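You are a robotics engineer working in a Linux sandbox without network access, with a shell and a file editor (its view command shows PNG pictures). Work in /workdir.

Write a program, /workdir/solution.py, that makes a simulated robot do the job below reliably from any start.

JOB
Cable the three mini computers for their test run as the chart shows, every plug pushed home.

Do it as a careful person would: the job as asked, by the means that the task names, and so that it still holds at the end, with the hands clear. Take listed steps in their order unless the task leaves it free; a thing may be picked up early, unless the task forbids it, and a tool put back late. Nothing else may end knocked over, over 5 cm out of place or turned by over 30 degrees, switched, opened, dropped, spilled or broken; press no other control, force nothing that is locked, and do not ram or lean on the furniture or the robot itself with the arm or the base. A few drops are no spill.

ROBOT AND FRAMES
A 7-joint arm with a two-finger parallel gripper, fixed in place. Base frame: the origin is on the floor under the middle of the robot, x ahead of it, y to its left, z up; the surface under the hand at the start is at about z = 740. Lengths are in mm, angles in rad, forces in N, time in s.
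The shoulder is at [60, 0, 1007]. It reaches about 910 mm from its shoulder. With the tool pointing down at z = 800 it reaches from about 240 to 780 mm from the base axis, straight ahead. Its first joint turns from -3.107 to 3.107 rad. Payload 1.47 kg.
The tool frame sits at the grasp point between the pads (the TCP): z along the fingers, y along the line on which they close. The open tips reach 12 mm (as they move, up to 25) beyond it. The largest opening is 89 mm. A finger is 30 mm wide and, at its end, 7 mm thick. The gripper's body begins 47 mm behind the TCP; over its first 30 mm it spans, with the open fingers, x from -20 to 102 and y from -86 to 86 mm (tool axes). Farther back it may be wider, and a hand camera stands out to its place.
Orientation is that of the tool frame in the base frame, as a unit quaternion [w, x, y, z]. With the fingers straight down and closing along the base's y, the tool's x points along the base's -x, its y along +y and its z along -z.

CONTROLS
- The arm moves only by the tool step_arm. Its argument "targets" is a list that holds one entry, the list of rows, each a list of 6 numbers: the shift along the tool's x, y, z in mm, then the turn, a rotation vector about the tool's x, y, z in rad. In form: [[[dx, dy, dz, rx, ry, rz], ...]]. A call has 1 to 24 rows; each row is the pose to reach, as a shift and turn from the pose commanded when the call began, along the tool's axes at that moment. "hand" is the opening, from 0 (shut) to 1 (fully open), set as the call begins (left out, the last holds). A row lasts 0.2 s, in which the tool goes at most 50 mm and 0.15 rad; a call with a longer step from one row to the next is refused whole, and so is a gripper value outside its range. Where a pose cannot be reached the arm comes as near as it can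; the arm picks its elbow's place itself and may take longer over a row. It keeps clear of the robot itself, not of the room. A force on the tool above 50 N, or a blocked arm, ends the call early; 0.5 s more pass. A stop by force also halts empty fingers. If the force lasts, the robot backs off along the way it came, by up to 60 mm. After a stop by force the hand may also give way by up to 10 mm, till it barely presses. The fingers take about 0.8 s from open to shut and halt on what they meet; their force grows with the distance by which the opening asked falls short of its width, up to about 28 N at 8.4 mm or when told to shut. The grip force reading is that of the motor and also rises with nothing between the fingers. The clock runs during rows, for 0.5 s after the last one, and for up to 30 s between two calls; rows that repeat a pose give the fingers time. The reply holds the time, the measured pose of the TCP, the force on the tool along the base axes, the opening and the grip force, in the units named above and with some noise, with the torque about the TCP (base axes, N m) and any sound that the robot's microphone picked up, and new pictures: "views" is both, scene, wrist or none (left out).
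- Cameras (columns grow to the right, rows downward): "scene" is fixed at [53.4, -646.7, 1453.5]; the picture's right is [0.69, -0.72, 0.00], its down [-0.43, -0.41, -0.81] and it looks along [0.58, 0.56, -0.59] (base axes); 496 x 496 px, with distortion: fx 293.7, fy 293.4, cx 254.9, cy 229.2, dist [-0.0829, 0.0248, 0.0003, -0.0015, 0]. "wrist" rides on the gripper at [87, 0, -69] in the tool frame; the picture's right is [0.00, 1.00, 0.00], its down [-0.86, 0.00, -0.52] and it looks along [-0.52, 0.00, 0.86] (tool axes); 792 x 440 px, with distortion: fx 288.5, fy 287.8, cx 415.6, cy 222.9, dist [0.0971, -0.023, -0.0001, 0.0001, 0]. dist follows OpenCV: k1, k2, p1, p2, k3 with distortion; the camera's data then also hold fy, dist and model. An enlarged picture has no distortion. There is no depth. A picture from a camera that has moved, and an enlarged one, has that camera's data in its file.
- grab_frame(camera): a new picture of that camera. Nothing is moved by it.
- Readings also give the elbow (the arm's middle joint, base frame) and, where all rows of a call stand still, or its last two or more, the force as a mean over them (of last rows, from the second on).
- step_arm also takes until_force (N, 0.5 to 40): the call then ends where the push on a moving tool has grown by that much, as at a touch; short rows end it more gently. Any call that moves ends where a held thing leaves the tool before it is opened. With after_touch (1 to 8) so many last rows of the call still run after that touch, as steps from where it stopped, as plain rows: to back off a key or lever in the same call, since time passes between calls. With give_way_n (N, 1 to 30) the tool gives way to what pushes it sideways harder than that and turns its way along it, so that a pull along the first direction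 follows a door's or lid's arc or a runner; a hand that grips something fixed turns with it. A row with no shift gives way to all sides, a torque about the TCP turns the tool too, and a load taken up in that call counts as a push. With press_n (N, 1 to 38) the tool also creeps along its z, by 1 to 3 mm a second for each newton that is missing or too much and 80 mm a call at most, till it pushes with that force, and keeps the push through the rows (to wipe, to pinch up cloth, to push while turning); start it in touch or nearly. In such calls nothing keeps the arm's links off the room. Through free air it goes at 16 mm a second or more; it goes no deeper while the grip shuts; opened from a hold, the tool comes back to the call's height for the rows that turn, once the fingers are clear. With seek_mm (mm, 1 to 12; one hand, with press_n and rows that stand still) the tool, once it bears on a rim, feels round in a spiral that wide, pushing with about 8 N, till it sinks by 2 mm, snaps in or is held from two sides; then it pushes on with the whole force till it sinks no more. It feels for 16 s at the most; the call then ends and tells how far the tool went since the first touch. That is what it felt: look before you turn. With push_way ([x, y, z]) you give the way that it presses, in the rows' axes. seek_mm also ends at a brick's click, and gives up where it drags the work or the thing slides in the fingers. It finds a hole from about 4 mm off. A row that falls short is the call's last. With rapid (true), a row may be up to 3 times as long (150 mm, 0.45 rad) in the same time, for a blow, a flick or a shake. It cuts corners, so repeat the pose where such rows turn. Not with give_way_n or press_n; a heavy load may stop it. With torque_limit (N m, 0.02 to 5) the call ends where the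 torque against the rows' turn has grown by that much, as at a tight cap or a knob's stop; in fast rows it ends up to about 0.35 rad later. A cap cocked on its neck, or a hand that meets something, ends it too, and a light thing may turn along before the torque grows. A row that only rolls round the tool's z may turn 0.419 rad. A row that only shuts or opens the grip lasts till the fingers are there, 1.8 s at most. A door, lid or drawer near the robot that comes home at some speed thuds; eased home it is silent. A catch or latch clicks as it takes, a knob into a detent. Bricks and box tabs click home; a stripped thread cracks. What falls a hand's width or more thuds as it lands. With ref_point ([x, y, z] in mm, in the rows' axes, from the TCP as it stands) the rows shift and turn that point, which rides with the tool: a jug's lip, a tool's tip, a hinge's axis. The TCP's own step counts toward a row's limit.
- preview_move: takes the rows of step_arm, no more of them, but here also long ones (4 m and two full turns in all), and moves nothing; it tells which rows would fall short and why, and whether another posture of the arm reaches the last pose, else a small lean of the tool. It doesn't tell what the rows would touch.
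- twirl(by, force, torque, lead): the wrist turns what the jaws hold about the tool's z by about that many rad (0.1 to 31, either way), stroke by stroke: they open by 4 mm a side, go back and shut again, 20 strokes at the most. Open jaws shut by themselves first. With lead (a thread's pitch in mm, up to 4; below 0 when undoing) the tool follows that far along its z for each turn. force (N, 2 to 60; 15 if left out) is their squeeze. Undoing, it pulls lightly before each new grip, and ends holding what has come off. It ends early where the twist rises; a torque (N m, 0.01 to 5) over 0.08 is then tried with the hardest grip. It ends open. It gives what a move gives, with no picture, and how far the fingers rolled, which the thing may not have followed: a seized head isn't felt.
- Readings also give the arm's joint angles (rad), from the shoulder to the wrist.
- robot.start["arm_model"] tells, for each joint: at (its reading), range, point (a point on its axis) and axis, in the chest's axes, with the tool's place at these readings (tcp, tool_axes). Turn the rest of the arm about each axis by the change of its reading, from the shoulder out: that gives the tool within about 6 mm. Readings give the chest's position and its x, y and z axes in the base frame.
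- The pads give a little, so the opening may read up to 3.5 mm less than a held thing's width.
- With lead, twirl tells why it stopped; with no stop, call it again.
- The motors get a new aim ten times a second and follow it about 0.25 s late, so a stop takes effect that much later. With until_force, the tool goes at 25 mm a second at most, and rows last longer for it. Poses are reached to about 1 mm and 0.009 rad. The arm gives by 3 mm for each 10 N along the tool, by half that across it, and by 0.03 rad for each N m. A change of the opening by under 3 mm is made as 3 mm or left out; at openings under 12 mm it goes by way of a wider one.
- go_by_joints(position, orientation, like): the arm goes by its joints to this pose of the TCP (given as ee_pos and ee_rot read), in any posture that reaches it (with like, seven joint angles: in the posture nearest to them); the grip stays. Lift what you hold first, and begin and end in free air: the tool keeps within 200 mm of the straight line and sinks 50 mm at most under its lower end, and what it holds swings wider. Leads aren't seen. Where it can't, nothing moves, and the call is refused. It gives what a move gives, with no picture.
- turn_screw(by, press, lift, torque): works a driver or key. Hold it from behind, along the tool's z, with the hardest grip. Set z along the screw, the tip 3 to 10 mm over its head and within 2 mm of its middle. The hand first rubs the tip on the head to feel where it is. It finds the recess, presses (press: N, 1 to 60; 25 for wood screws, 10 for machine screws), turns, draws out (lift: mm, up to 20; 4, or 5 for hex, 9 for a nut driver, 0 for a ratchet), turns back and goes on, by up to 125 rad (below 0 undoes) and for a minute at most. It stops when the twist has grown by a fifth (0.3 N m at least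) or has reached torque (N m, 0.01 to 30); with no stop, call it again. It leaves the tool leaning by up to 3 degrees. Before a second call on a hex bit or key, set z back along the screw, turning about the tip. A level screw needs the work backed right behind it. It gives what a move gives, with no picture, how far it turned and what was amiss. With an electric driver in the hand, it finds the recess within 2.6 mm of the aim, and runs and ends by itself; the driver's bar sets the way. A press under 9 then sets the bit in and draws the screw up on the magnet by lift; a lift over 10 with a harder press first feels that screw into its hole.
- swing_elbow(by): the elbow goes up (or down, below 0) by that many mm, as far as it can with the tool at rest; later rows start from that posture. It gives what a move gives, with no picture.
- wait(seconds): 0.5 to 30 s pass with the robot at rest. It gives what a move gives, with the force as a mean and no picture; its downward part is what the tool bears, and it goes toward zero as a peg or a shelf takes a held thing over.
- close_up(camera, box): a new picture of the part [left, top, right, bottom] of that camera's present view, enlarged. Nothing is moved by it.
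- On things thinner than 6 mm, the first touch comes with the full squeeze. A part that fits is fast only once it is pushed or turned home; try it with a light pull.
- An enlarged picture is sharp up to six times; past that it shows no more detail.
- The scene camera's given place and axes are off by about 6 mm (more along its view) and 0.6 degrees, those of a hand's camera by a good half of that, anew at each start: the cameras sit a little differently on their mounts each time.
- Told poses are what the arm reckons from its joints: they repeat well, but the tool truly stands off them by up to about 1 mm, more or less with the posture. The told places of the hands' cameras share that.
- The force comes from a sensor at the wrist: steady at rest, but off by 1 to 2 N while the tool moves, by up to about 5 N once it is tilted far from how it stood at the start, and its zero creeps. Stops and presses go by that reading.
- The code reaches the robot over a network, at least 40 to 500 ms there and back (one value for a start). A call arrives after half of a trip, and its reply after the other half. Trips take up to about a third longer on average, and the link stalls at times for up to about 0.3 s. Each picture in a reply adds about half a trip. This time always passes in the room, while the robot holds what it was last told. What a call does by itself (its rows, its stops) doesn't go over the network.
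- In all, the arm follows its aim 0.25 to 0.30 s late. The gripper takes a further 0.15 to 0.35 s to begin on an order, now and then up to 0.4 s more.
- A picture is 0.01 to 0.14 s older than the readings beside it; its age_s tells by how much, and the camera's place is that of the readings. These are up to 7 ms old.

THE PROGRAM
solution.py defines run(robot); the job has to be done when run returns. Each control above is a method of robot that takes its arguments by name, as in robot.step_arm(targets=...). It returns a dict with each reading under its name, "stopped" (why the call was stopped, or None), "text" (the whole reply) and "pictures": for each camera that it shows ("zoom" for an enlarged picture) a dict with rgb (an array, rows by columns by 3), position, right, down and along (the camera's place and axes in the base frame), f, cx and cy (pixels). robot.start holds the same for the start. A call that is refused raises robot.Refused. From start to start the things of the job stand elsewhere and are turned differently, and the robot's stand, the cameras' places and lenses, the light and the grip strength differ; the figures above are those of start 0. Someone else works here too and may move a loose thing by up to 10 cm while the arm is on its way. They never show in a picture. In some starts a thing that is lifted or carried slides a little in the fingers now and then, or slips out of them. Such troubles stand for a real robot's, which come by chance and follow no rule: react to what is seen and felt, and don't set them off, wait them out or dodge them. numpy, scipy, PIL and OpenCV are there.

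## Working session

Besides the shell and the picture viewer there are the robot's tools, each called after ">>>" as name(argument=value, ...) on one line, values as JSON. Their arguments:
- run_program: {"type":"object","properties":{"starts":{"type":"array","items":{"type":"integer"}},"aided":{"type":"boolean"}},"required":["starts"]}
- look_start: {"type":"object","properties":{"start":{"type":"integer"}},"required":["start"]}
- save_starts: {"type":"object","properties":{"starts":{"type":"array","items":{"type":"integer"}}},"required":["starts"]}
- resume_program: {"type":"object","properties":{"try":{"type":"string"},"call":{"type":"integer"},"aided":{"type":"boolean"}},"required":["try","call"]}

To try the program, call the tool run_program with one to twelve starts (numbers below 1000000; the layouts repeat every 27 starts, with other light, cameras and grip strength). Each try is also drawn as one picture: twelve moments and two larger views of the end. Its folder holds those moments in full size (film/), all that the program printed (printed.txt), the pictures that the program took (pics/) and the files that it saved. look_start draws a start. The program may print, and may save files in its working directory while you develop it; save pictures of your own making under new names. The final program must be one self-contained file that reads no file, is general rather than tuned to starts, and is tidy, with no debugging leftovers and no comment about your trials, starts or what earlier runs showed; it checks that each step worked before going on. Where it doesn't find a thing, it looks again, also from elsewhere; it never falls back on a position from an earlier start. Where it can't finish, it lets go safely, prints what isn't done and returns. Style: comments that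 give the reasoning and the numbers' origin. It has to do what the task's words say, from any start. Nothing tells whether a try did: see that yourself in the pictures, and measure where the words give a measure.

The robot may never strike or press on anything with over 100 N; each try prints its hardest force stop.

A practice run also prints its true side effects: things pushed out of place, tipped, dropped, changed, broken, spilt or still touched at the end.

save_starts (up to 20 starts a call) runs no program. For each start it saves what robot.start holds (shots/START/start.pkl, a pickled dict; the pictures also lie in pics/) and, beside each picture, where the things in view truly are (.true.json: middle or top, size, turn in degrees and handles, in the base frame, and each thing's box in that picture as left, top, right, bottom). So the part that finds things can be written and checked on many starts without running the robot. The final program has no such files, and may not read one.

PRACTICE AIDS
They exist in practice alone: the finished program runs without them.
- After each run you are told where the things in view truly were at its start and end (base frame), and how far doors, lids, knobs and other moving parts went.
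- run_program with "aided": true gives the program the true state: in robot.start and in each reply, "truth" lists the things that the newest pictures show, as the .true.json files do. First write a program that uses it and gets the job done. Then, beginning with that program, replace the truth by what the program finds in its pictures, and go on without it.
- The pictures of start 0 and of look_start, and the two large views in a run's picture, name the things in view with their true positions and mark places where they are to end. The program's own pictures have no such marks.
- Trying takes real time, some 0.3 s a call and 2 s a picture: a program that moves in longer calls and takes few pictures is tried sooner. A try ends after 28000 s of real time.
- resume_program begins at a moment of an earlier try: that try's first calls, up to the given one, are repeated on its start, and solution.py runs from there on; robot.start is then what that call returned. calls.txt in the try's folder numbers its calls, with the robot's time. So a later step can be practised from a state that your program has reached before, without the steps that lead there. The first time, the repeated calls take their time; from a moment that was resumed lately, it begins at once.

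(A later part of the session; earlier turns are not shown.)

>>> run_program(starts=[135,137,138,140,141,142,143,144,145,147,148,149])

```text
start 135: the program ran to its end; ended at 1558 s after 561 calls; force stops 0; side effects: none; picture: runs/044_start135/film.png
truly, at the start (base frame, mm): yellow video lead middle [444.0, 256.0, 743.0]; yellow video plug middle [573.0, 260.0, 746.0], turned -98.0 degrees; yellow video plug middle [567.0, 218.0, 746.0], turned -98.0 degrees; red network lead middle [457.0, 113.0, 743.0]; red network plug middle [570.0, 157.0, 746.0], turned -79.0 degrees; red network plug middle [578.0, 116.0, 746.0], turned -79.0 degrees; green network lead middle [483.0, 14.0, 743.0]; green network plug middle [604.0, 22.0, 746.0], turned -96.0 degrees; green network plug middle [600.0, -19.0, 746.0], turned -96.0 degrees; blue network lead middle [409.0, -110.0, 743.0]; blue network plug middle [526.0, -78.0, 746.0], turned -85.0 degrees; blue network plug middle [529.0, -120.0, 746.0], turned -85.0 degrees; black power lead middle [493.0, -160.0, 743.0]; black power plug middle [614.0, -152.0, 746.0], turned -103.0 degrees; black power plug middle [604.0, -193.0, 746.0], turned -103.0 degrees; black power lead middle [497.0, -261.0, 743.0]
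truly, at the end (base frame, mm): yellow video lead middle [591.0, 91.0, 778.0]; yellow video plug middle [665.0, 275.0, 788.0], turned -89.0 degrees; yellow video plug middle [665.0, -92.0, 788.0], turned -91.0 degrees; red network lead middle [554.0, 130.0, 764.0]; red network plug middle [667.0, 198.0, 788.0], turned -89.0 degrees; red network plug middle [667.0, 71.0, 788.0], turned -90.0 degrees; green network lead middle [564.0, 54.0, 765.0]; green network plug middle [667.0, 162.0, 788.0], turned -90.0 degrees; green network plug middle [667.0, -56.0, 788.0], turned -91.0 degrees; blue network lead middle [585.0, -29.0, 777.0]; blue network plug middle [667.0, 126.0, 788.0], turned -89.0 degrees; blue network plug middle [667.0, -183.0, 788.0], turned -91.0 degrees; black power lead middle [586.0, -157.0, 775.0]; black power plug middle [665.0, -1.0, 788.0], turned -89.0 degrees; black power plug middle [665.0, -314.0, 788.0], turned -91.0 degrees; black power lead middle [554.0, -319.0, 764.0]

start 137: the program ran to its end; ended at 1264 s after 489 calls; force stops 0; side effects: none; picture: runs/044_start137/film.png
truly, at the start (base frame, mm): yellow video lead middle [377.0, 252.0, 743.0]; yellow video plug middle [497.0, 298.0, 746.0], turned -79.0 degrees; yellow video plug middle [506.0, 256.0, 746.0], turned -79.0 degrees; red network lead middle [441.0, 181.0, 743.0]; red network plug middle [562.0, 193.0, 746.0], turned -95.0 degrees; red network plug middle [558.0, 151.0, 746.0], turned -95.0 degrees; green network lead middle [456.0, -2.0, 743.0]; green network plug middle [565.0, 50.0, 746.0], turned -75.0 degrees; green network plug middle [576.0, 9.0, 746.0], turned -75.0 degrees; blue network lead middle [466.0, -111.0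, 743.0]; blue network plug middle [585.0, -90.0, 746.0], turned -90.0 degrees; blue network plug middle [585.0, -132.0, 746.0], turned -90.0 degrees; black power lead middle [422.0, -226.0, 744.0]; black power plug middle [532.0, -170.0, 746.0], turned -71.0 degrees; black power plug middle [535.0, -211.0, 746.0], turned -69.0 degrees; black power lead middle [401.0, -286.0, 744.0]
truly, at the end (base frame, mm): yellow video lead middle [540.0, 91.0, 779.0]; yellow video plug middle [615.0, 275.0, 788.0], turned -89.0 degrees; yellow video plug middle [615.0, -91.0, 788.0], turned -91.0 degrees; red network lead middle [507.0, 129.0, 760.0]; red network plug middle [617.0, 199.0, 788.0], turned -91.0 degrees; red network plug middle [617.0, 71.0, 788.0], turned -90.0 degrees; green network lead middle [514.0, 53.0, 765.0]; green network plug middle [617.0, 162.0, 788.0], turned -89.0 degrees; green network plug middle [617.0, -55.0, 788.0], turned -91.0 degrees; blue network lead middle [536.0, -28.0, 773.0]; blue network plug middle [617.0, 126.0, 788.0], turned -89.0 degrees; blue network plug middle [617.0, -182.0, 788.0], turned -91.0 degrees; black power lead middle [536.0, -156.0, 775.0]; black power plug middle [615.0, -1.0, 788.0], turned -89.0 degrees; black power plug middle [615.0, -313.0, 788.0], turned -92.0 degrees; black power lead middle [515.0, -238.0, 767.0]

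start 138: the program ran to its end; ended at 1224 s after 489 calls; force stops 0; side effects: none; picture: runs/044_start138/film.png
truly, at the start (base frame, mm): yellow video lead middle [368.0, 199.0, 743.0]; yellow video plug middle [493.0, 231.0, 746.0], turned -85.0 degrees; yellow video plug middle [497.0, 189.0, 746.0], turned -85.0 degrees; red network lead middle [447.0, 56.0, 743.0]; red network plug middle [562.0, 94.0, 746.0], turned -82.0 degrees; red network plug middle [568.0, 53.0, 746.0], turned -82.0 degrees; green network lead middle [447.0, -28.0, 743.0]; green network plug middle [564.0, 6.0, 746.0], turned -84.0 degrees; green network plug middle [568.0, -35.0, 746.0], turned -84.0 degrees; blue network lead middle [432.0, -134.0, 743.0]; blue network plug middle [551.0, -112.0, 746.0], turned -90.0 degrees; blue network plug middle [551.0, -154.0, 746.0], turned -90.0 degrees; black power lead middle [444.0, -276.0, 743.0]; black power plug middle [551.0, -239.0, 746.0], turned -68.0 degrees; black power plug middle [567.0, -278.0, 746.0], turned -68.0 degrees; black power lead middle [355.0, -322.0, 743.0]
truly, at the end (base frame, mm): yellow video lead middle [540.0, 41.0, 779.0]; yellow video plug middle [615.0, 225.0, 788.0], turned -89.0 degrees; yellow video plug middle [615.0, -141.0, 788.0], turned -91.0 degrees; red network lead middle [505.0, 79.0, 763.0]; red network plug middle [617.0, 148.0, 788.0], turned -90.0 degrees; red network plug middle [617.0, 21.0, 788.0], turned -90.0 degrees; green network lead middle [514.0, 4.0, 765.0]; green network plug middle [617.0, 112.0, 788.0], turned -90.0 degrees; green network plug middle [617.0, -105.0, 788.0], turned -91.0 degrees; blue network lead middle [536.0, -78.0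, 773.0]; blue network plug middle [617.0, 76.0, 788.0], turned -89.0 degrees; blue network plug middle [617.0, -232.0, 788.0], turned -91.0 degrees; black power lead middle [537.0, -205.0, 774.0]; black power plug middle [615.0, -51.0, 788.0], turned -89.0 degrees; black power plug middle [615.0, -363.0, 788.0], turned -91.0 degrees; black power lead middle [513.0, -288.0, 771.0]

start 140: the program ran to its end; ended at 1351 s after 476 calls; force stops 0; side effects: none; picture: runs/044_start140/film.png
truly, at the start (base frame, mm): yellow video lead middle [346.0, 316.0, 743.0]; yellow video plug middle [472.0, 289.0, 746.0], turned -111.0 degrees; yellow video plug middle [457.0, 250.0, 746.0], turned -111.0 degrees; red network lead middle [380.0, 119.0, 744.0]; red network plug middle [481.0, 190.0, 746.0], turned -66.0 degrees; red network plug middle [495.0, 151.0, 747.0], turned -62.0 degrees; green network lead middle [438.0, 81.0, 744.0]; green network plug middle [559.0, 70.0, 746.0], turned -106.0 degrees; green network plug middle [548.0, 29.0, 746.0], turned -105.0 degrees; blue network lead middle [364.0, -18.0, 743.0]; blue network plug middle [477.0, 27.0, 746.0], turned -78.0 degrees; blue network plug middle [485.0, -14.0, 746.0], turned -78.0 degrees; black power lead middle [408.0, -116.0, 743.0]; black power plug middle [523.0, -85.0, 746.0], turned -85.0 degrees; black power plug middle [527.0, -127.0, 746.0], turned -85.0 degrees; black power lead middle [436.0, -198.0, 743.0]
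truly, at the end (base frame, mm): yellow video lead middle [540.0, 141.0, 780.0]; yellow video plug middle [615.0, 325.0, 788.0], turned -89.0 degrees; yellow video plug middle [615.0, -42.0, 788.0], turned -90.0 degrees; red network lead middle [514.0, 182.0, 766.0]; red network plug middle [617.0, 248.0, 788.0], turned -90.0 degrees; red network plug middle [617.0, 121.0, 788.0], turned -91.0 degrees; green network lead middle [513.0, 108.0, 767.0]; green network plug middle [617.0, 212.0, 788.0], turned -90.0 degrees; green network plug middle [617.0, -6.0, 788.0], turned -91.0 degrees; blue network lead middle [536.0, 22.0, 776.0]; blue network plug middle [617.0, 176.0, 788.0], turned -90.0 degrees; blue network plug middle [617.0, -132.0, 788.0], turned -91.0 degrees; black power lead middle [537.0, -107.0, 774.0]; black power plug middle [615.0, 49.0, 788.0], turned -88.0 degrees; black power plug middle [615.0, -263.0, 788.0], turned -91.0 degrees; black power lead middle [504.0, -271.0, 764.0]

start 141: the program ran to its end; ended at 1416 s after 487 calls; force stops 0; side effects: none; picture: runs/044_start141/film.png
truly, at the start (base frame, mm): yellow video lead middle [433.0, 404.0, 743.0]; yellow video plug middle [562.0, 398.0, 746.0], turned -102.0 degrees; yellow video plug middle [553.0, 357.0, 746.0], turned -102.0 degrees; red network lead middle [360.0, 262.0, 743.0]; red network plug middle [481.0, 263.0, 746.0], turned -100.0 degrees; red network plug middle [474.0, 221.0, 746.0], turned -100.0 degrees; green network lead middle [430.0, 145.0, 743.0]; green network plug middle [551.0, 151.0, 746.0], turned -97.0 degrees; green network plug middle [546.0, 110.0, 746.0], turned -97.0 degrees; blue network lead middle [382.0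, 26.0, 743.0]; blue network plug middle [495.0, 70.0, 746.0], turned -79.0 degrees; blue network plug middle [503.0, 29.0, 746.0], turned -79.0 degrees; black power lead middle [384.0, -70.0, 743.0]; black power plug middle [510.0, -49.0, 746.0], turned -84.0 degrees; black power plug middle [493.0, -95.0, 746.0], turned -87.0 degrees; black power lead middle [364.0, -128.0, 744.0]
truly, at the end (base frame, mm): yellow video lead middle [540.0, 191.0, 780.0]; yellow video plug middle [615.0, 375.0, 788.0], turned -89.0 degrees; yellow video plug middle [615.0, 8.0, 788.0], turned -91.0 degrees; red network lead middle [504.0, 230.0, 764.0]; red network plug middle [617.0, 298.0, 788.0], turned -89.0 degrees; red network plug middle [617.0, 171.0, 788.0], turned -90.0 degrees; green network lead middle [513.0, 153.0, 766.0]; green network plug middle [617.0, 262.0, 788.0], turned -89.0 degrees; green network plug middle [617.0, 45.0, 788.0], turned -91.0 degrees; blue network lead middle [536.0, 72.0, 773.0]; blue network plug middle [617.0, 226.0, 788.0], turned -89.0 degrees; blue network plug middle [617.0, -82.0, 788.0], turned -91.0 degrees; black power lead middle [536.0, -57.0, 776.0]; black power plug middle [615.0, 99.0, 788.0], turned -89.0 degrees; black power plug middle [615.0, -213.0, 788.0], turned -91.0 degrees; black power lead middle [514.0, -138.0, 769.0]

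start 142: the program ran to its end; ended at 1311 s after 490 calls; force stops 0; side effects: none; picture: runs/044_start142/film.png
truly, at the start (base frame, mm): yellow video lead middle [356.0, 236.0, 743.0]; yellow video plug middle [474.0, 288.0, 746.0], turned -75.0 degrees; yellow video plug middle [484.0, 247.0, 746.0], turned -75.0 degrees; red network lead middle [454.0, 167.0, 743.0]; red network plug middle [561.0, 223.0, 746.0], turned -72.0 degrees; red network plug middle [574.0, 183.0, 746.0], turned -72.0 degrees; green network lead middle [462.0, 48.0, 743.0]; green network plug middle [569.0, 102.0, 746.0], turned -71.0 degrees; green network plug middle [583.0, 62.0, 746.0], turned -72.0 degrees; blue network lead middle [423.0, -30.0, 743.0]; blue network plug middle [538.0, 11.0, 746.0], turned -78.0 degrees; blue network plug middle [543.0, -30.0, 746.0], turned -83.0 degrees; black power lead middle [347.0, -100.0, 743.0]; black power plug middle [466.0, -93.0, 746.0], turned -97.0 degrees; black power plug middle [461.0, -135.0, 746.0], turned -97.0 degrees; black power lead middle [459.0, -190.0, 743.0]
truly, at the end (base frame, mm): yellow video lead middle [541.0, 140.0, 780.0]; yellow video plug middle [615.0, 325.0, 788.0], turned -89.0 degrees; yellow video plug middle [615.0, -42.0, 788.0], turned -90.0 degrees; red network lead middle [504.0, 184.0, 764.0]; red network plug middle [617.0, 248.0, 788.0], turned -89.0 degrees; red network plug middle [617.0, 121.0, 788.0], turned -90.0 degrees; green network lead middle [514.0, 104.0, 766.0]; green network plug middle [617.0, 212.0, 788.0], turned -89.0 degrees; green network plug middle [617.0, -6.0, 788.0], turned -91.0 degrees; blue network lead middle [536.0, 22.0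, 776.0]; blue network plug middle [617.0, 176.0, 788.0], turned -89.0 degrees; blue network plug middle [617.0, -132.0, 788.0], turned -91.0 degrees; black power lead middle [536.0, -106.0, 777.0]; black power plug middle [615.0, 49.0, 788.0], turned -89.0 degrees; black power plug middle [615.0, -263.0, 788.0], turned -91.0 degrees; black power lead middle [515.0, -189.0, 765.0]

start 143: the program ran to its end; ended at 1866 s after 700 calls; force stops 0; side effects: none; picture: runs/044_start143/film.png
truly, at the start (base frame, mm): yellow video lead middle [496.0, 338.0, 744.0]; yellow video plug middle [615.0, 389.0, 746.0], turned -75.0 degrees; yellow video plug middle [622.0, 351.0, 746.0], turned -79.0 degrees; red network lead middle [492.0, 269.0, 744.0]; red network plug middle [609.0, 255.0, 746.0], turned -107.0 degrees; red network plug middle [603.0, 216.0, 746.0], turned -106.0 degrees; green network lead middle [498.0, 57.0, 743.0]; green network plug middle [598.0, 126.0, 746.0], turned -65.0 degrees; green network plug middle [615.0, 88.0, 746.0], turned -65.0 degrees; blue network lead middle [479.0, -34.0, 743.0]; blue network plug middle [592.0, 11.0, 746.0], turned -78.0 degrees; blue network plug middle [600.0, -30.0, 746.0], turned -78.0 degrees; black power lead middle [510.0, -172.0, 743.0]; black power plug middle [602.0, -96.0, 746.0], turned -60.0 degrees; black power plug middle [623.0, -132.0, 746.0], turned -60.0 degrees; black power lead middle [496.0, -254.0, 743.0]
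truly, at the end (base frame, mm): yellow video lead middle [591.0, 191.0, 781.0]; yellow video plug middle [665.0, 375.0, 788.0], turned -89.0 degrees; yellow video plug middle [665.0, 9.0, 789.0], turned -90.0 degrees; red network lead middle [557.0, 228.0, 765.0]; red network plug middle [666.0, 298.0, 788.0], turned -88.0 degrees; red network plug middle [667.0, 171.0, 788.0], turned -91.0 degrees; green network lead middle [564.0, 153.0, 766.0]; green network plug middle [667.0, 262.0, 788.0], turned -89.0 degrees; green network plug middle [667.0, 44.0, 788.0], turned -91.0 degrees; blue network lead middle [586.0, 72.0, 774.0]; blue network plug middle [667.0, 226.0, 788.0], turned -89.0 degrees; blue network plug middle [667.0, -82.0, 788.0], turned -91.0 degrees; black power lead middle [585.0, -57.0, 776.0]; black power plug middle [665.0, 99.0, 788.0], turned -89.0 degrees; black power plug middle [665.0, -213.0, 788.0], turned -92.0 degrees; black power lead middle [565.0, -138.0, 766.0]

start 144: the program ran to its end; ended at 1322 s after 502 calls; force stops 0; side effects: none; picture: runs/044_start144/film.png
truly, at the start (base frame, mm): yellow video lead middle [401.0, 214.0, 743.0]; yellow video plug middle [524.0, 251.0, 746.0], turned -82.0 degrees; yellow video plug middle [530.0, 210.0, 746.0], turned -82.0 degrees; red network lead middle [447.0, 59.0, 744.0]; red network plug middle [562.0, 98.0, 746.0], turned -81.0 degrees; red network plug middle [568.0, 57.0, 746.0], turned -81.0 degrees; green network lead middle [375.0, 34.0, 743.0]; green network plug middle [495.0, 16.0, 747.0], turned -108.0 degrees; green network plug middle [482.0, -24.0, 746.0], turned -108.0 degrees; blue network lead middle [388.0, -124.0, 743.0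]; blue network plug middle [508.0, -102.0, 746.0], turned -90.0 degrees; blue network plug middle [508.0, -144.0, 746.0], turned -90.0 degrees; black power lead middle [355.0, -228.0, 743.0]; black power plug middle [472.0, -204.0, 746.0], turned -88.0 degrees; black power plug middle [473.0, -246.0, 746.0], turned -88.0 degrees; black power lead middle [476.0, -302.0, 743.0]
truly, at the end (base frame, mm): yellow video lead middle [540.0, 41.0, 780.0]; yellow video plug middle [615.0, 225.0, 788.0], turned -89.0 degrees; yellow video plug middle [615.0, -142.0, 788.0], turned -91.0 degrees; red network lead middle [504.0, 84.0, 765.0]; red network plug middle [617.0, 148.0, 788.0], turned -90.0 degrees; red network plug middle [617.0, 21.0, 788.0], turned -91.0 degrees; green network lead middle [514.0, 4.0, 765.0]; green network plug middle [617.0, 112.0, 788.0], turned -90.0 degrees; green network plug middle [617.0, -105.0, 788.0], turned -91.0 degrees; blue network lead middle [541.0, -76.0, 781.0]; blue network plug middle [617.0, 76.0, 788.0], turned -89.0 degrees; blue network plug middle [617.0, -233.0, 788.0], turned -90.0 degrees; black power lead middle [535.0, -208.0, 781.0]; black power plug middle [615.0, -51.0, 788.0], turned -89.0 degrees; black power plug middle [615.0, -364.0, 788.0], turned -90.0 degrees; black power lead middle [554.0, -316.0, 830.0]

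start 145: the program ran to its end; ended at 1466 s after 550 calls; force stops 0; side effects: none; picture: runs/044_start145/film.png
truly, at the start (base frame, mm): yellow video lead middle [346.0, 251.0, 743.0]; yellow video plug middle [443.0, 337.0, 746.0], turned -57.0 degrees; yellow video plug middle [465.0, 301.0, 746.0], turned -57.0 degrees; red network lead middle [404.0, 155.0, 745.0]; red network plug middle [505.0, 221.0, 746.0], turned -65.0 degrees; red network plug middle [518.0, 190.0, 747.0], turned -64.0 degrees; green network lead middle [388.0, 117.0, 744.0]; green network plug middle [500.0, 71.0, 746.0], turned -121.0 degrees; green network plug middle [478.0, 36.0, 747.0], turned -121.0 degrees; blue network lead middle [385.0, -61.0, 743.0]; blue network plug middle [498.0, -14.0, 746.0], turned -75.0 degrees; blue network plug middle [505.0, -58.0, 746.0], turned -80.0 degrees; black power lead middle [408.0, -126.0, 743.0]; black power plug middle [526.0, -114.0, 746.0], turned -94.0 degrees; black power plug middle [526.0, -153.0, 746.0], turned -96.0 degrees; black power lead middle [273.0, -150.0, 743.0]
truly, at the end (base frame, mm): yellow video lead middle [490.0, 141.0, 784.0]; yellow video plug middle [565.0, 325.0, 788.0], turned -88.0 degrees; yellow video plug middle [565.0, -42.0, 788.0], turned -91.0 degrees; red network lead middle [476.0, 158.0, 775.0]; red network plug middle [567.0, 248.0, 788.0], turned -88.0 degrees; red network plug middle [567.0, 121.0, 788.0], turned -91.0 degrees; green network lead middle [474.0, 111.0, 769.0]; green network plug middle [567.0, 212.0, 788.0], turned -89.0 degrees; green network plug middle [567.0, -5.0, 788.0], turned -91.0 degrees; blue network lead middle [484.0, 22.0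, 778.0]; blue network plug middle [567.0, 176.0, 788.0], turned -89.0 degrees; blue network plug middle [567.0, -132.0, 788.0], turned -91.0 degrees; black power lead middle [484.0, -107.0, 778.0]; black power plug middle [565.0, 49.0, 788.0], turned -89.0 degrees; black power plug middle [565.0, -263.0, 788.0], turned -92.0 degrees; black power lead middle [465.0, -188.0, 767.0]

start 147: the program ran to its end; ended at 1217 s after 471 calls; force stops 0; side effects: none; picture: runs/044_start147/film.png
truly, at the start (base frame, mm): yellow video lead middle [340.0, 349.0, 743.0]; yellow video plug middle [469.0, 353.0, 746.0], turned -97.0 degrees; yellow video plug middle [464.0, 311.0, 746.0], turned -97.0 degrees; red network lead middle [374.0, 221.0, 743.0]; red network plug middle [494.0, 225.0, 746.0], turned -99.0 degrees; red network plug middle [488.0, 183.0, 746.0], turned -99.0 degrees; green network lead middle [297.0, 144.0, 744.0]; green network plug middle [420.0, 126.0, 746.0], turned -111.0 degrees; green network plug middle [378.0, 45.0, 748.0], turned -133.0 degrees; blue network lead middle [400.0, 75.0, 743.0]; blue network plug middle [517.0, 48.0, 746.0], turned -115.0 degrees; blue network plug middle [501.0, 9.0, 746.0], turned -113.0 degrees; black power lead middle [282.0, -3.0, 743.0]; black power plug middle [400.0, 11.0, 746.0], turned -93.0 degrees; black power plug middle [398.0, -31.0, 746.0], turned -93.0 degrees; black power lead middle [422.0, -135.0, 743.0]
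truly, at the end (base frame, mm): yellow video lead middle [490.0, 191.0, 779.0]; yellow video plug middle [565.0, 375.0, 788.0], turned -89.0 degrees; yellow video plug middle [565.0, 8.0, 788.0], turned -90.0 degrees; red network lead middle [454.0, 229.0, 764.0]; red network plug middle [567.0, 298.0, 788.0], turned -89.0 degrees; red network plug middle [567.0, 171.0, 788.0], turned -90.0 degrees; green network lead middle [463.0, 153.0, 767.0]; green network plug middle [567.0, 262.0, 788.0], turned -89.0 degrees; green network plug middle [567.0, 44.0, 788.0], turned -91.0 degrees; blue network lead middle [486.0, 72.0, 774.0]; blue network plug middle [567.0, 226.0, 788.0], turned -89.0 degrees; blue network plug middle [567.0, -82.0, 788.0], turned -91.0 degrees; black power lead middle [487.0, -56.0, 777.0]; black power plug middle [565.0, 99.0, 788.0], turned -89.0 degrees; black power plug middle [565.0, -214.0, 788.0], turned -91.0 degrees; black power lead middle [465.0, -138.0, 767.0]

start 148: the program ran to its end; ended at 1192 s after 475 calls; force stops 0; side effects: none; picture: runs/044_start148/film.png
truly, at the start (base frame, mm): yellow video lead middle [330.0, 327.0, 743.0]; yellow video plug middle [459.0, 337.0, 746.0], turned -95.0 degrees; yellow video plug middle [455.0, 295.0, 746.0], turned -95.0 degrees; red network lead middle [290.0, 107.0, 743.0]; red network plug middle [385.0, 181.0, 746.0], turned -62.0 degrees; red network plug middle [405.0, 144.0, 746.0], turned -62.0 degrees; green network lead middle [415.0, 130.0, 744.0]; green network plug middle [528.0, 164.0, 746.0], turned -80.0 degrees; green network plug middle [536.0, 123.0, 746.0], turned -80.0 degrees; blue network lead middle [315.0, -57.0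, 743.0]; blue network plug middle [431.0, -22.0, 746.0], turned -83.0 degrees; blue network plug middle [436.0, -64.0, 746.0], turned -83.0 degrees; black power lead middle [404.0, -102.0, 743.0]; black power plug middle [525.0, -112.0, 746.0], turned -126.0 degrees; black power plug middle [500.0, -146.0, 746.0], turned -126.0 degrees; black power lead middle [349.0, -221.0, 743.0]
truly, at the end (base frame, mm): yellow video lead middle [490.0, 141.0, 778.0]; yellow video plug middle [565.0, 325.0, 788.0], turned -89.0 degrees; yellow video plug middle [565.0, -41.0, 788.0], turned -91.0 degrees; red network lead middle [455.0, 184.0, 765.0]; red network plug middle [567.0, 248.0, 788.0], turned -89.0 degrees; red network plug middle [567.0, 121.0, 788.0], turned -90.0 degrees; green network lead middle [463.0, 105.0, 763.0]; green network plug middle [567.0, 212.0, 788.0], turned -89.0 degrees; green network plug middle [567.0, -5.0, 788.0], turned -90.0 degrees; blue network lead middle [485.0, 22.0, 778.0]; blue network plug middle [567.0, 176.0, 788.0], turned -89.0 degrees; blue network plug middle [567.0, -132.0, 788.0], turned -91.0 degrees; black power lead middle [487.0, -108.0, 776.0]; black power plug middle [565.0, 49.0, 788.0], turned -89.0 degrees; black power plug middle [565.0, -263.0, 788.0], turned -92.0 degrees; black power lead middle [465.0, -188.0, 767.0]

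start 149: the program ran to its end; ended at 1627 s after 569 calls; force stops 0; side effects: none; picture: runs/044_start149/film.png
truly, at the start (base frame, mm): yellow video lead middle [512.0, 402.0, 743.0]; yellow video plug middle [634.0, 361.0, 746.0], turned -118.0 degrees; yellow video plug middle [615.0, 324.0, 746.0], turned -118.0 degrees; red network lead middle [513.0, 296.0, 743.0]; red network plug middle [630.0, 266.0, 746.0], turned -115.0 degrees; red network plug middle [612.0, 228.0, 746.0], turned -115.0 degrees; green network lead middle [447.0, 131.0, 743.0]; green network plug middle [568.0, 130.0, 746.0], turned -100.0 degrees; green network plug middle [560.0, 89.0, 746.0], turned -100.0 degrees; blue network lead middle [520.0, -108.0, 744.0]; blue network plug middle [622.0, -44.0, 746.0], turned -69.0 degrees; blue network plug middle [638.0, -83.0, 746.0], turned -70.0 degrees; black power lead middle [443.0, -140.0, 743.0]; black power plug middle [561.0, -127.0, 746.0], turned -92.0 degrees; black power plug middle [559.0, -169.0, 746.0], turned -92.0 degrees; black power lead middle [499.0, -268.0, 745.0]
truly, at the end (base frame, mm): yellow video lead middle [591.0, 139.0, 781.0]; yellow video plug middle [665.0, 325.0, 788.0], turned -89.0 degrees; yellow video plug middle [665.0, -42.0, 788.0], turned -90.0 degrees; red network lead middle [554.0, 180.0, 764.0]; red network plug middle [667.0, 248.0, 788.0], turned -89.0 degrees; red network plug middle [667.0, 121.0, 788.0], turned -90.0 degrees; green network lead middle [563.0, 103.0, 767.0]; green network plug middle [667.0, 212.0, 788.0], turned -89.0 degrees; green network plug middle [667.0, -6.0, 788.0], turned -91.0 degrees; blue network lead middle [584.0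, 22.0, 774.0]; blue network plug middle [667.0, 176.0, 788.0], turned -89.0 degrees; blue network plug middle [667.0, -132.0, 788.0], turned -91.0 degrees; black power lead middle [592.0, -100.0, 775.0]; black power plug middle [665.0, 49.0, 788.0], turned -89.0 degrees; black power plug middle [665.0, -263.0, 788.0], turned -91.0 degrees; black power lead middle [554.0, -274.0, 764.0]
```

```bash
cd /workdir/my; cmp ../solution.py final_v20.py && echo same; wc -c ../runs/044_*/printed.txt | tail -13; cat hub.py; python3 hub.py 044 135:-92 137:-91 138:-141 140:-42 141:8 142:-42
```

```text
same
0 ../runs/044_start135/printed.txt
0 ../runs/044_start137/printed.txt
0 ../runs/044_start138/printed.txt
0 ../runs/044_start140/printed.txt
0 ../runs/044_start141/printed.txt
0 ../runs/044_start142/printed.txt
0 ../runs/044_start143/printed.txt
0 ../runs/044_start144/printed.txt
0 ../runs/044_start145/printed.txt
0 ../runs/044_start147/printed.txt
0 ../runs/044_start148/printed.txt
0 ../runs/044_start149/printed.txt
0 total
# hub.py RUN start:green ...: the last inspection picture over the hub, cropped to the black leads
import sys,glob,json,cv2,numpy as np
out=[]
for a in sys.argv[2:]:
    s,g=a.split(':'); g=float(g)
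    fs=sorted(glob.glob('/workdir/runs/%s_start%s/pics/*wrist.json'%(sys.argv[1],s)),key=lambda f:int(f.split('/')[-1].split('_')[0]))[-8:]
    f=min(fs,key=lambda f:abs(json.load(open(f))['position'][1]-(g-175)))
    im=cv2.imread(f[:-4]+'png')[:330,110:730]; im=im.copy(); cv2.putText(im,s,(5,20),0,0.7,(0,0,255),2); out.append(im)
while len(out)%3: out.append(out[0]*0)
cv2.imwrite('w.png',np.vstack([np.hstack(out[k:k+3]) for k in range(0,len(out),3)]))
```

View /workdir/my/w.png

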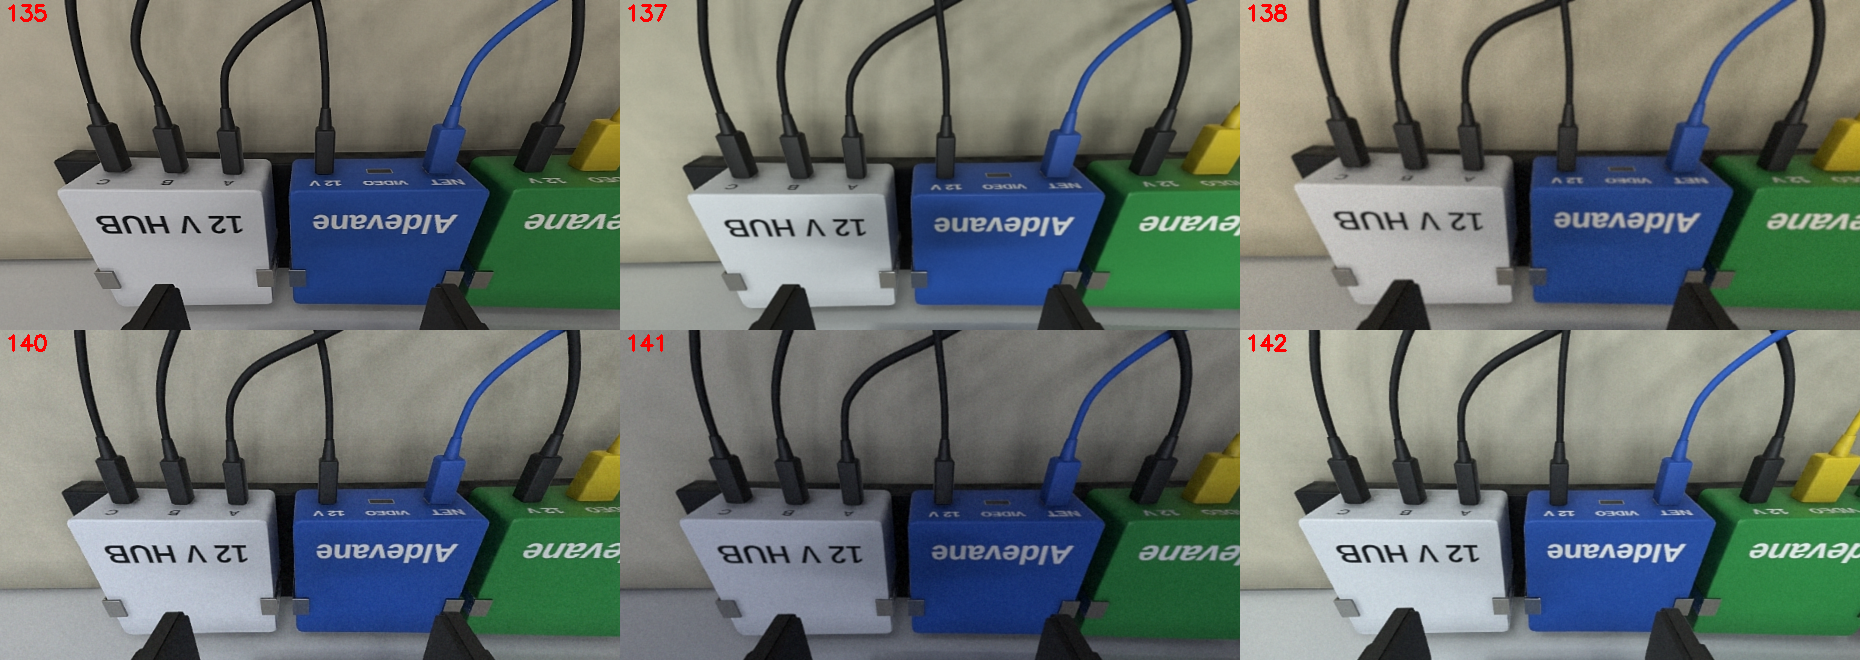

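```bash
cd /workdir/my; cmp final_v20.py ../solution.py && echo same; python3 hub.py 044 143:9 144:-142 145:-42 147:8 148:-41 149:-42; ls -la w.png; ls ../runs | tail -15
```

```text
same
-rw-r--r-- 1 agent agent 1777116 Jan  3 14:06 w.png
043_start217
043_start239
043_start382
044_start135
044_start137
044_start138
044_start140
044_start141
044_start142
044_start143
044_start144
044_start145
044_start147
044_start148
044_start149
```

View /workdir/my/w.png

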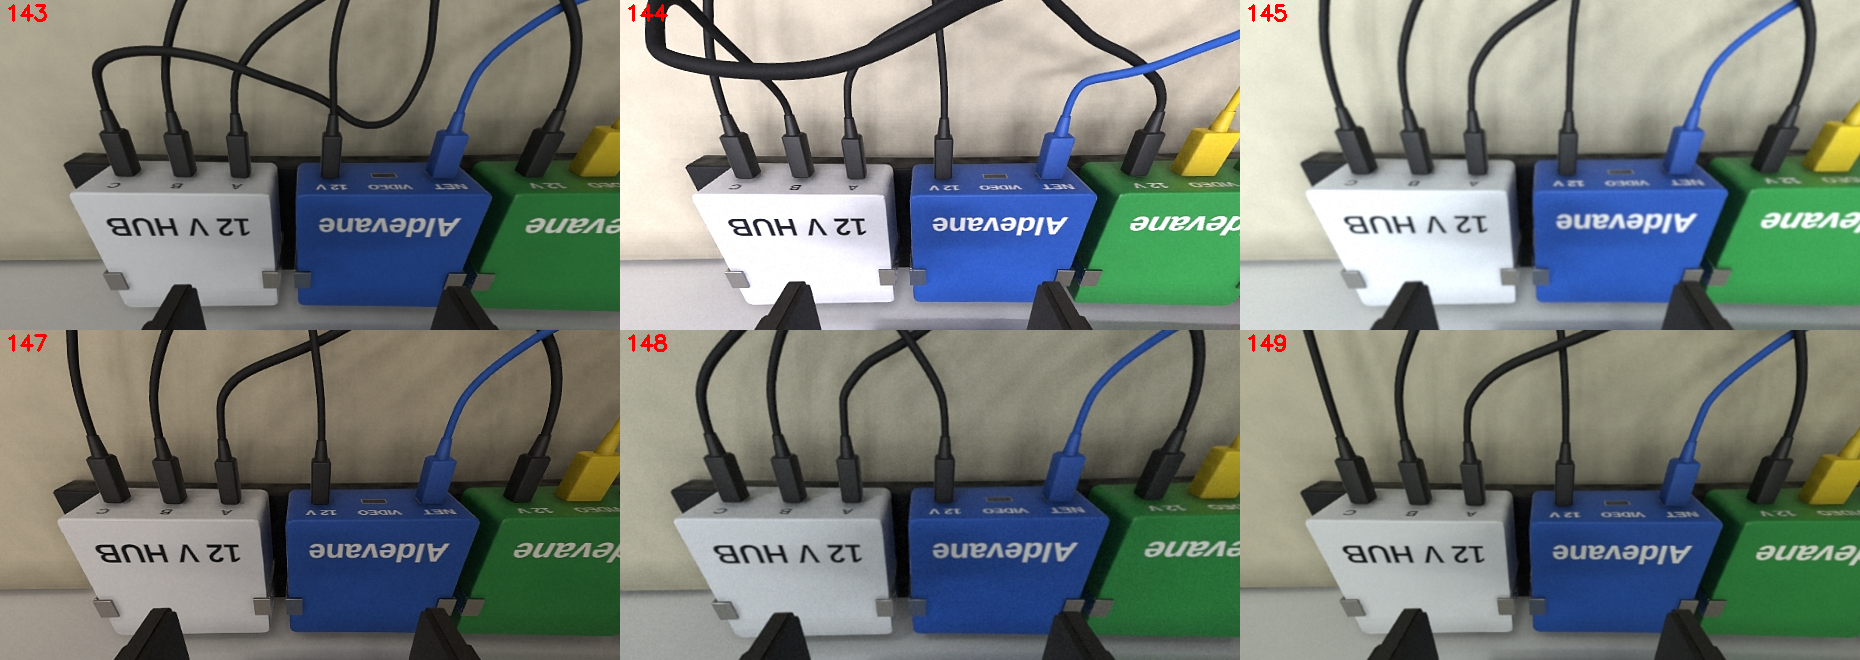

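```bash
cd /workdir/runs/044_start144; ls; ls film | tail -5; ls pics | tail -10; cat /workdir/my/hub.py
```

```text
calls.txt
film
film.png
pics
printed.txt
solution.py
07_659s.png
08_773s.png
09_905s.png
10_1126s.png
11_1322s.png
554_wrist.json
554_wrist.png
558_wrist.json
558_wrist.png
559_wrist.json
559_wrist.png
560_wrist.json
560_wrist.png
561_wrist.json
561_wrist.png
# hub.py RUN start:green ...: the last inspection picture over the hub, cropped to the black leads
import sys,glob,json,cv2,numpy as np
out=[]
for a in sys.argv[2:]:
    s,g=a.split(':'); g=float(g)
    fs=sorted(glob.glob('/workdir/runs/%s_start%s/pics/*wrist.json'%(sys.argv[1],s)),key=lambda f:int(f.split('/')[-1].split('_')[0]))[-8:]
    f=min(fs,key=lambda f:abs(json.load(open(f))['position'][1]-(g-175)))
    im=cv2.imread(f[:-4]+'png')[:330,110:730]; im=im.copy(); cv2.putText(im,s,(5,20),0,0.7,(0,0,255),2); out.append(im)
while len(out)%3: out.append(out[0]*0)
cv2.imwrite('w.png',np.vstack([np.hstack(out[k:k+3]) for k in range(0,len(out),3)]))
```

View /workdir/runs/044_start144/film.png

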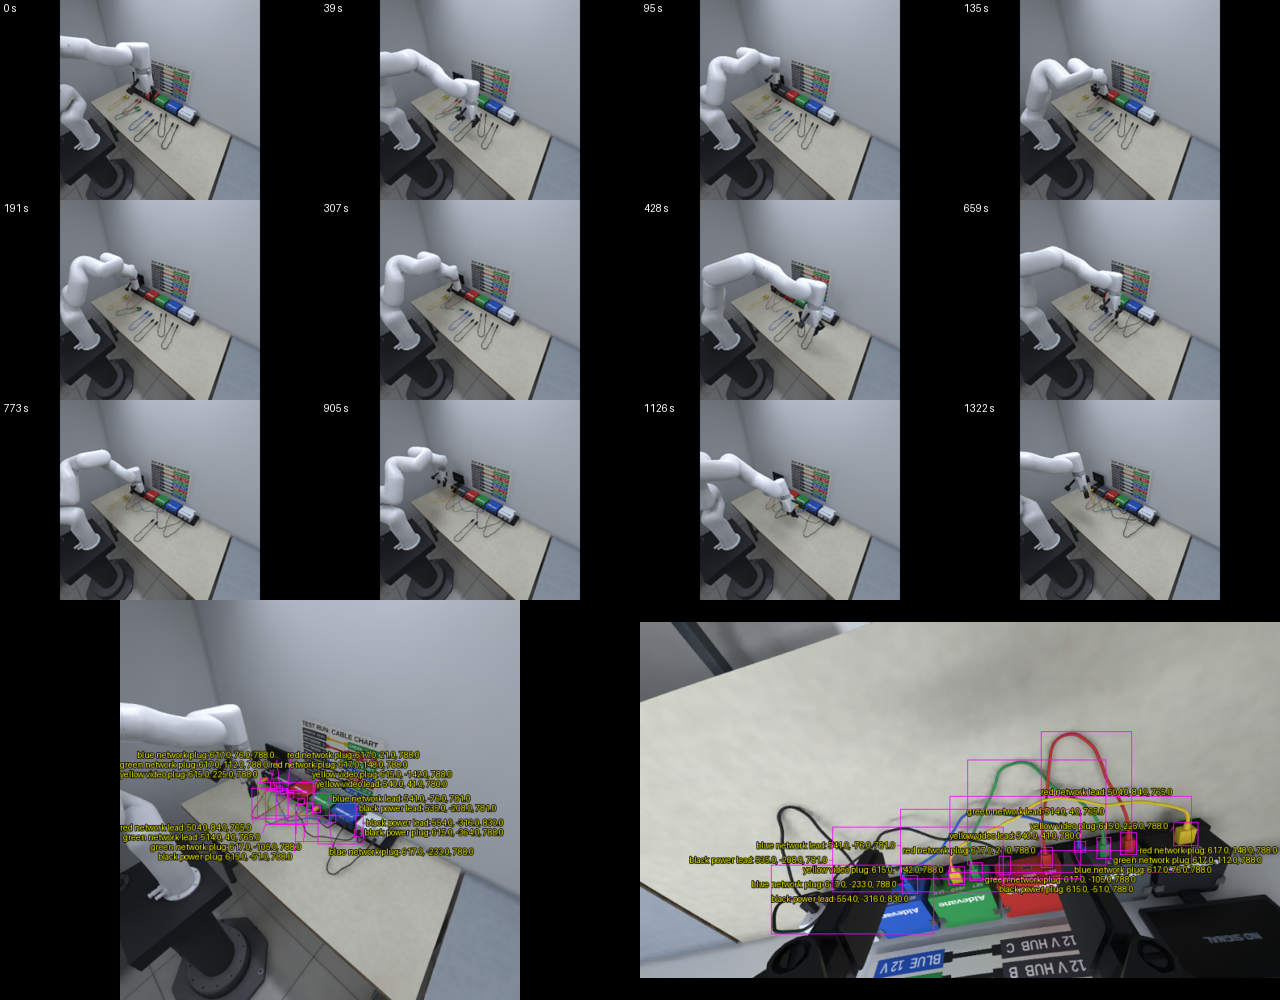

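```bash
cd /workdir/runs/044_start144; python3 -c "
import cv2,numpy as np,glob
fs=sorted(glob.glob('pics/*wrist.png'),key=lambda f:int(f.split('/')[-1].split('_')[0]))[-6:]
o=[cv2.imread(f) for f in fs]
for im,f in zip(o,fs): cv2.putText(im,f,(5,20),0,0.7,(0,0,255),2)
cv2.imwrite('/workdir/my/w2.png',np.vstack([np.hstack(o[k:k+2]) for k in range(0,6,2)]))
"
```

```text
(no output)
```

View /workdir/my/w2.png

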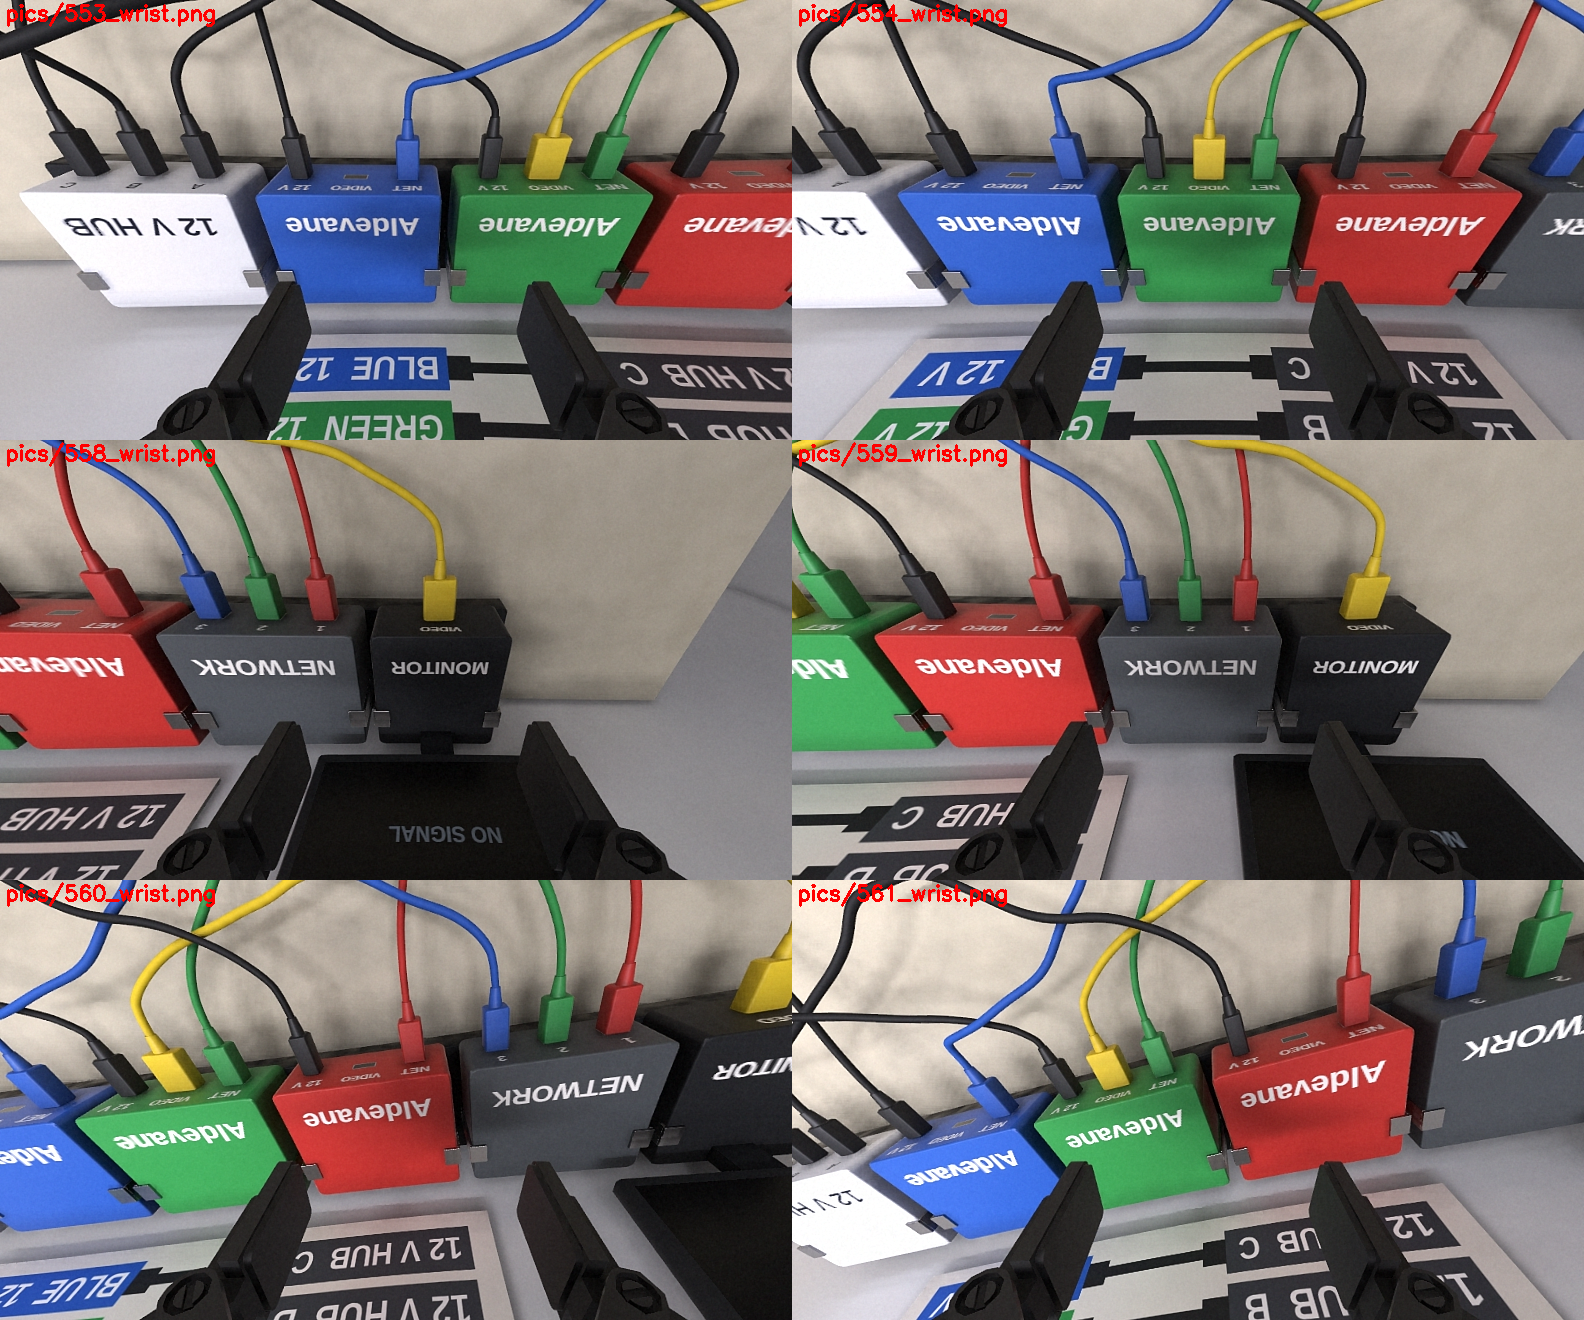

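```bash
cd /workdir/runs/044_start144; python3 -c "
import cv2,numpy as np,glob,json
o=[]
for f in ['film/08_773s.png','film/10_1126s.png','film/11_1322s.png']:
    im=cv2.imread(f); print(im.shape)
    o.append(cv2.resize(im[210:370,190:360],None,fx=3.6,fy=3.6,interpolation=cv2.INTER_CUBIC))
cv2.imwrite('/workdir/my/w2.png',np.hstack(o))
"
```

```text
(400, 640, 3)
(400, 640, 3)
(400, 640, 3)
```

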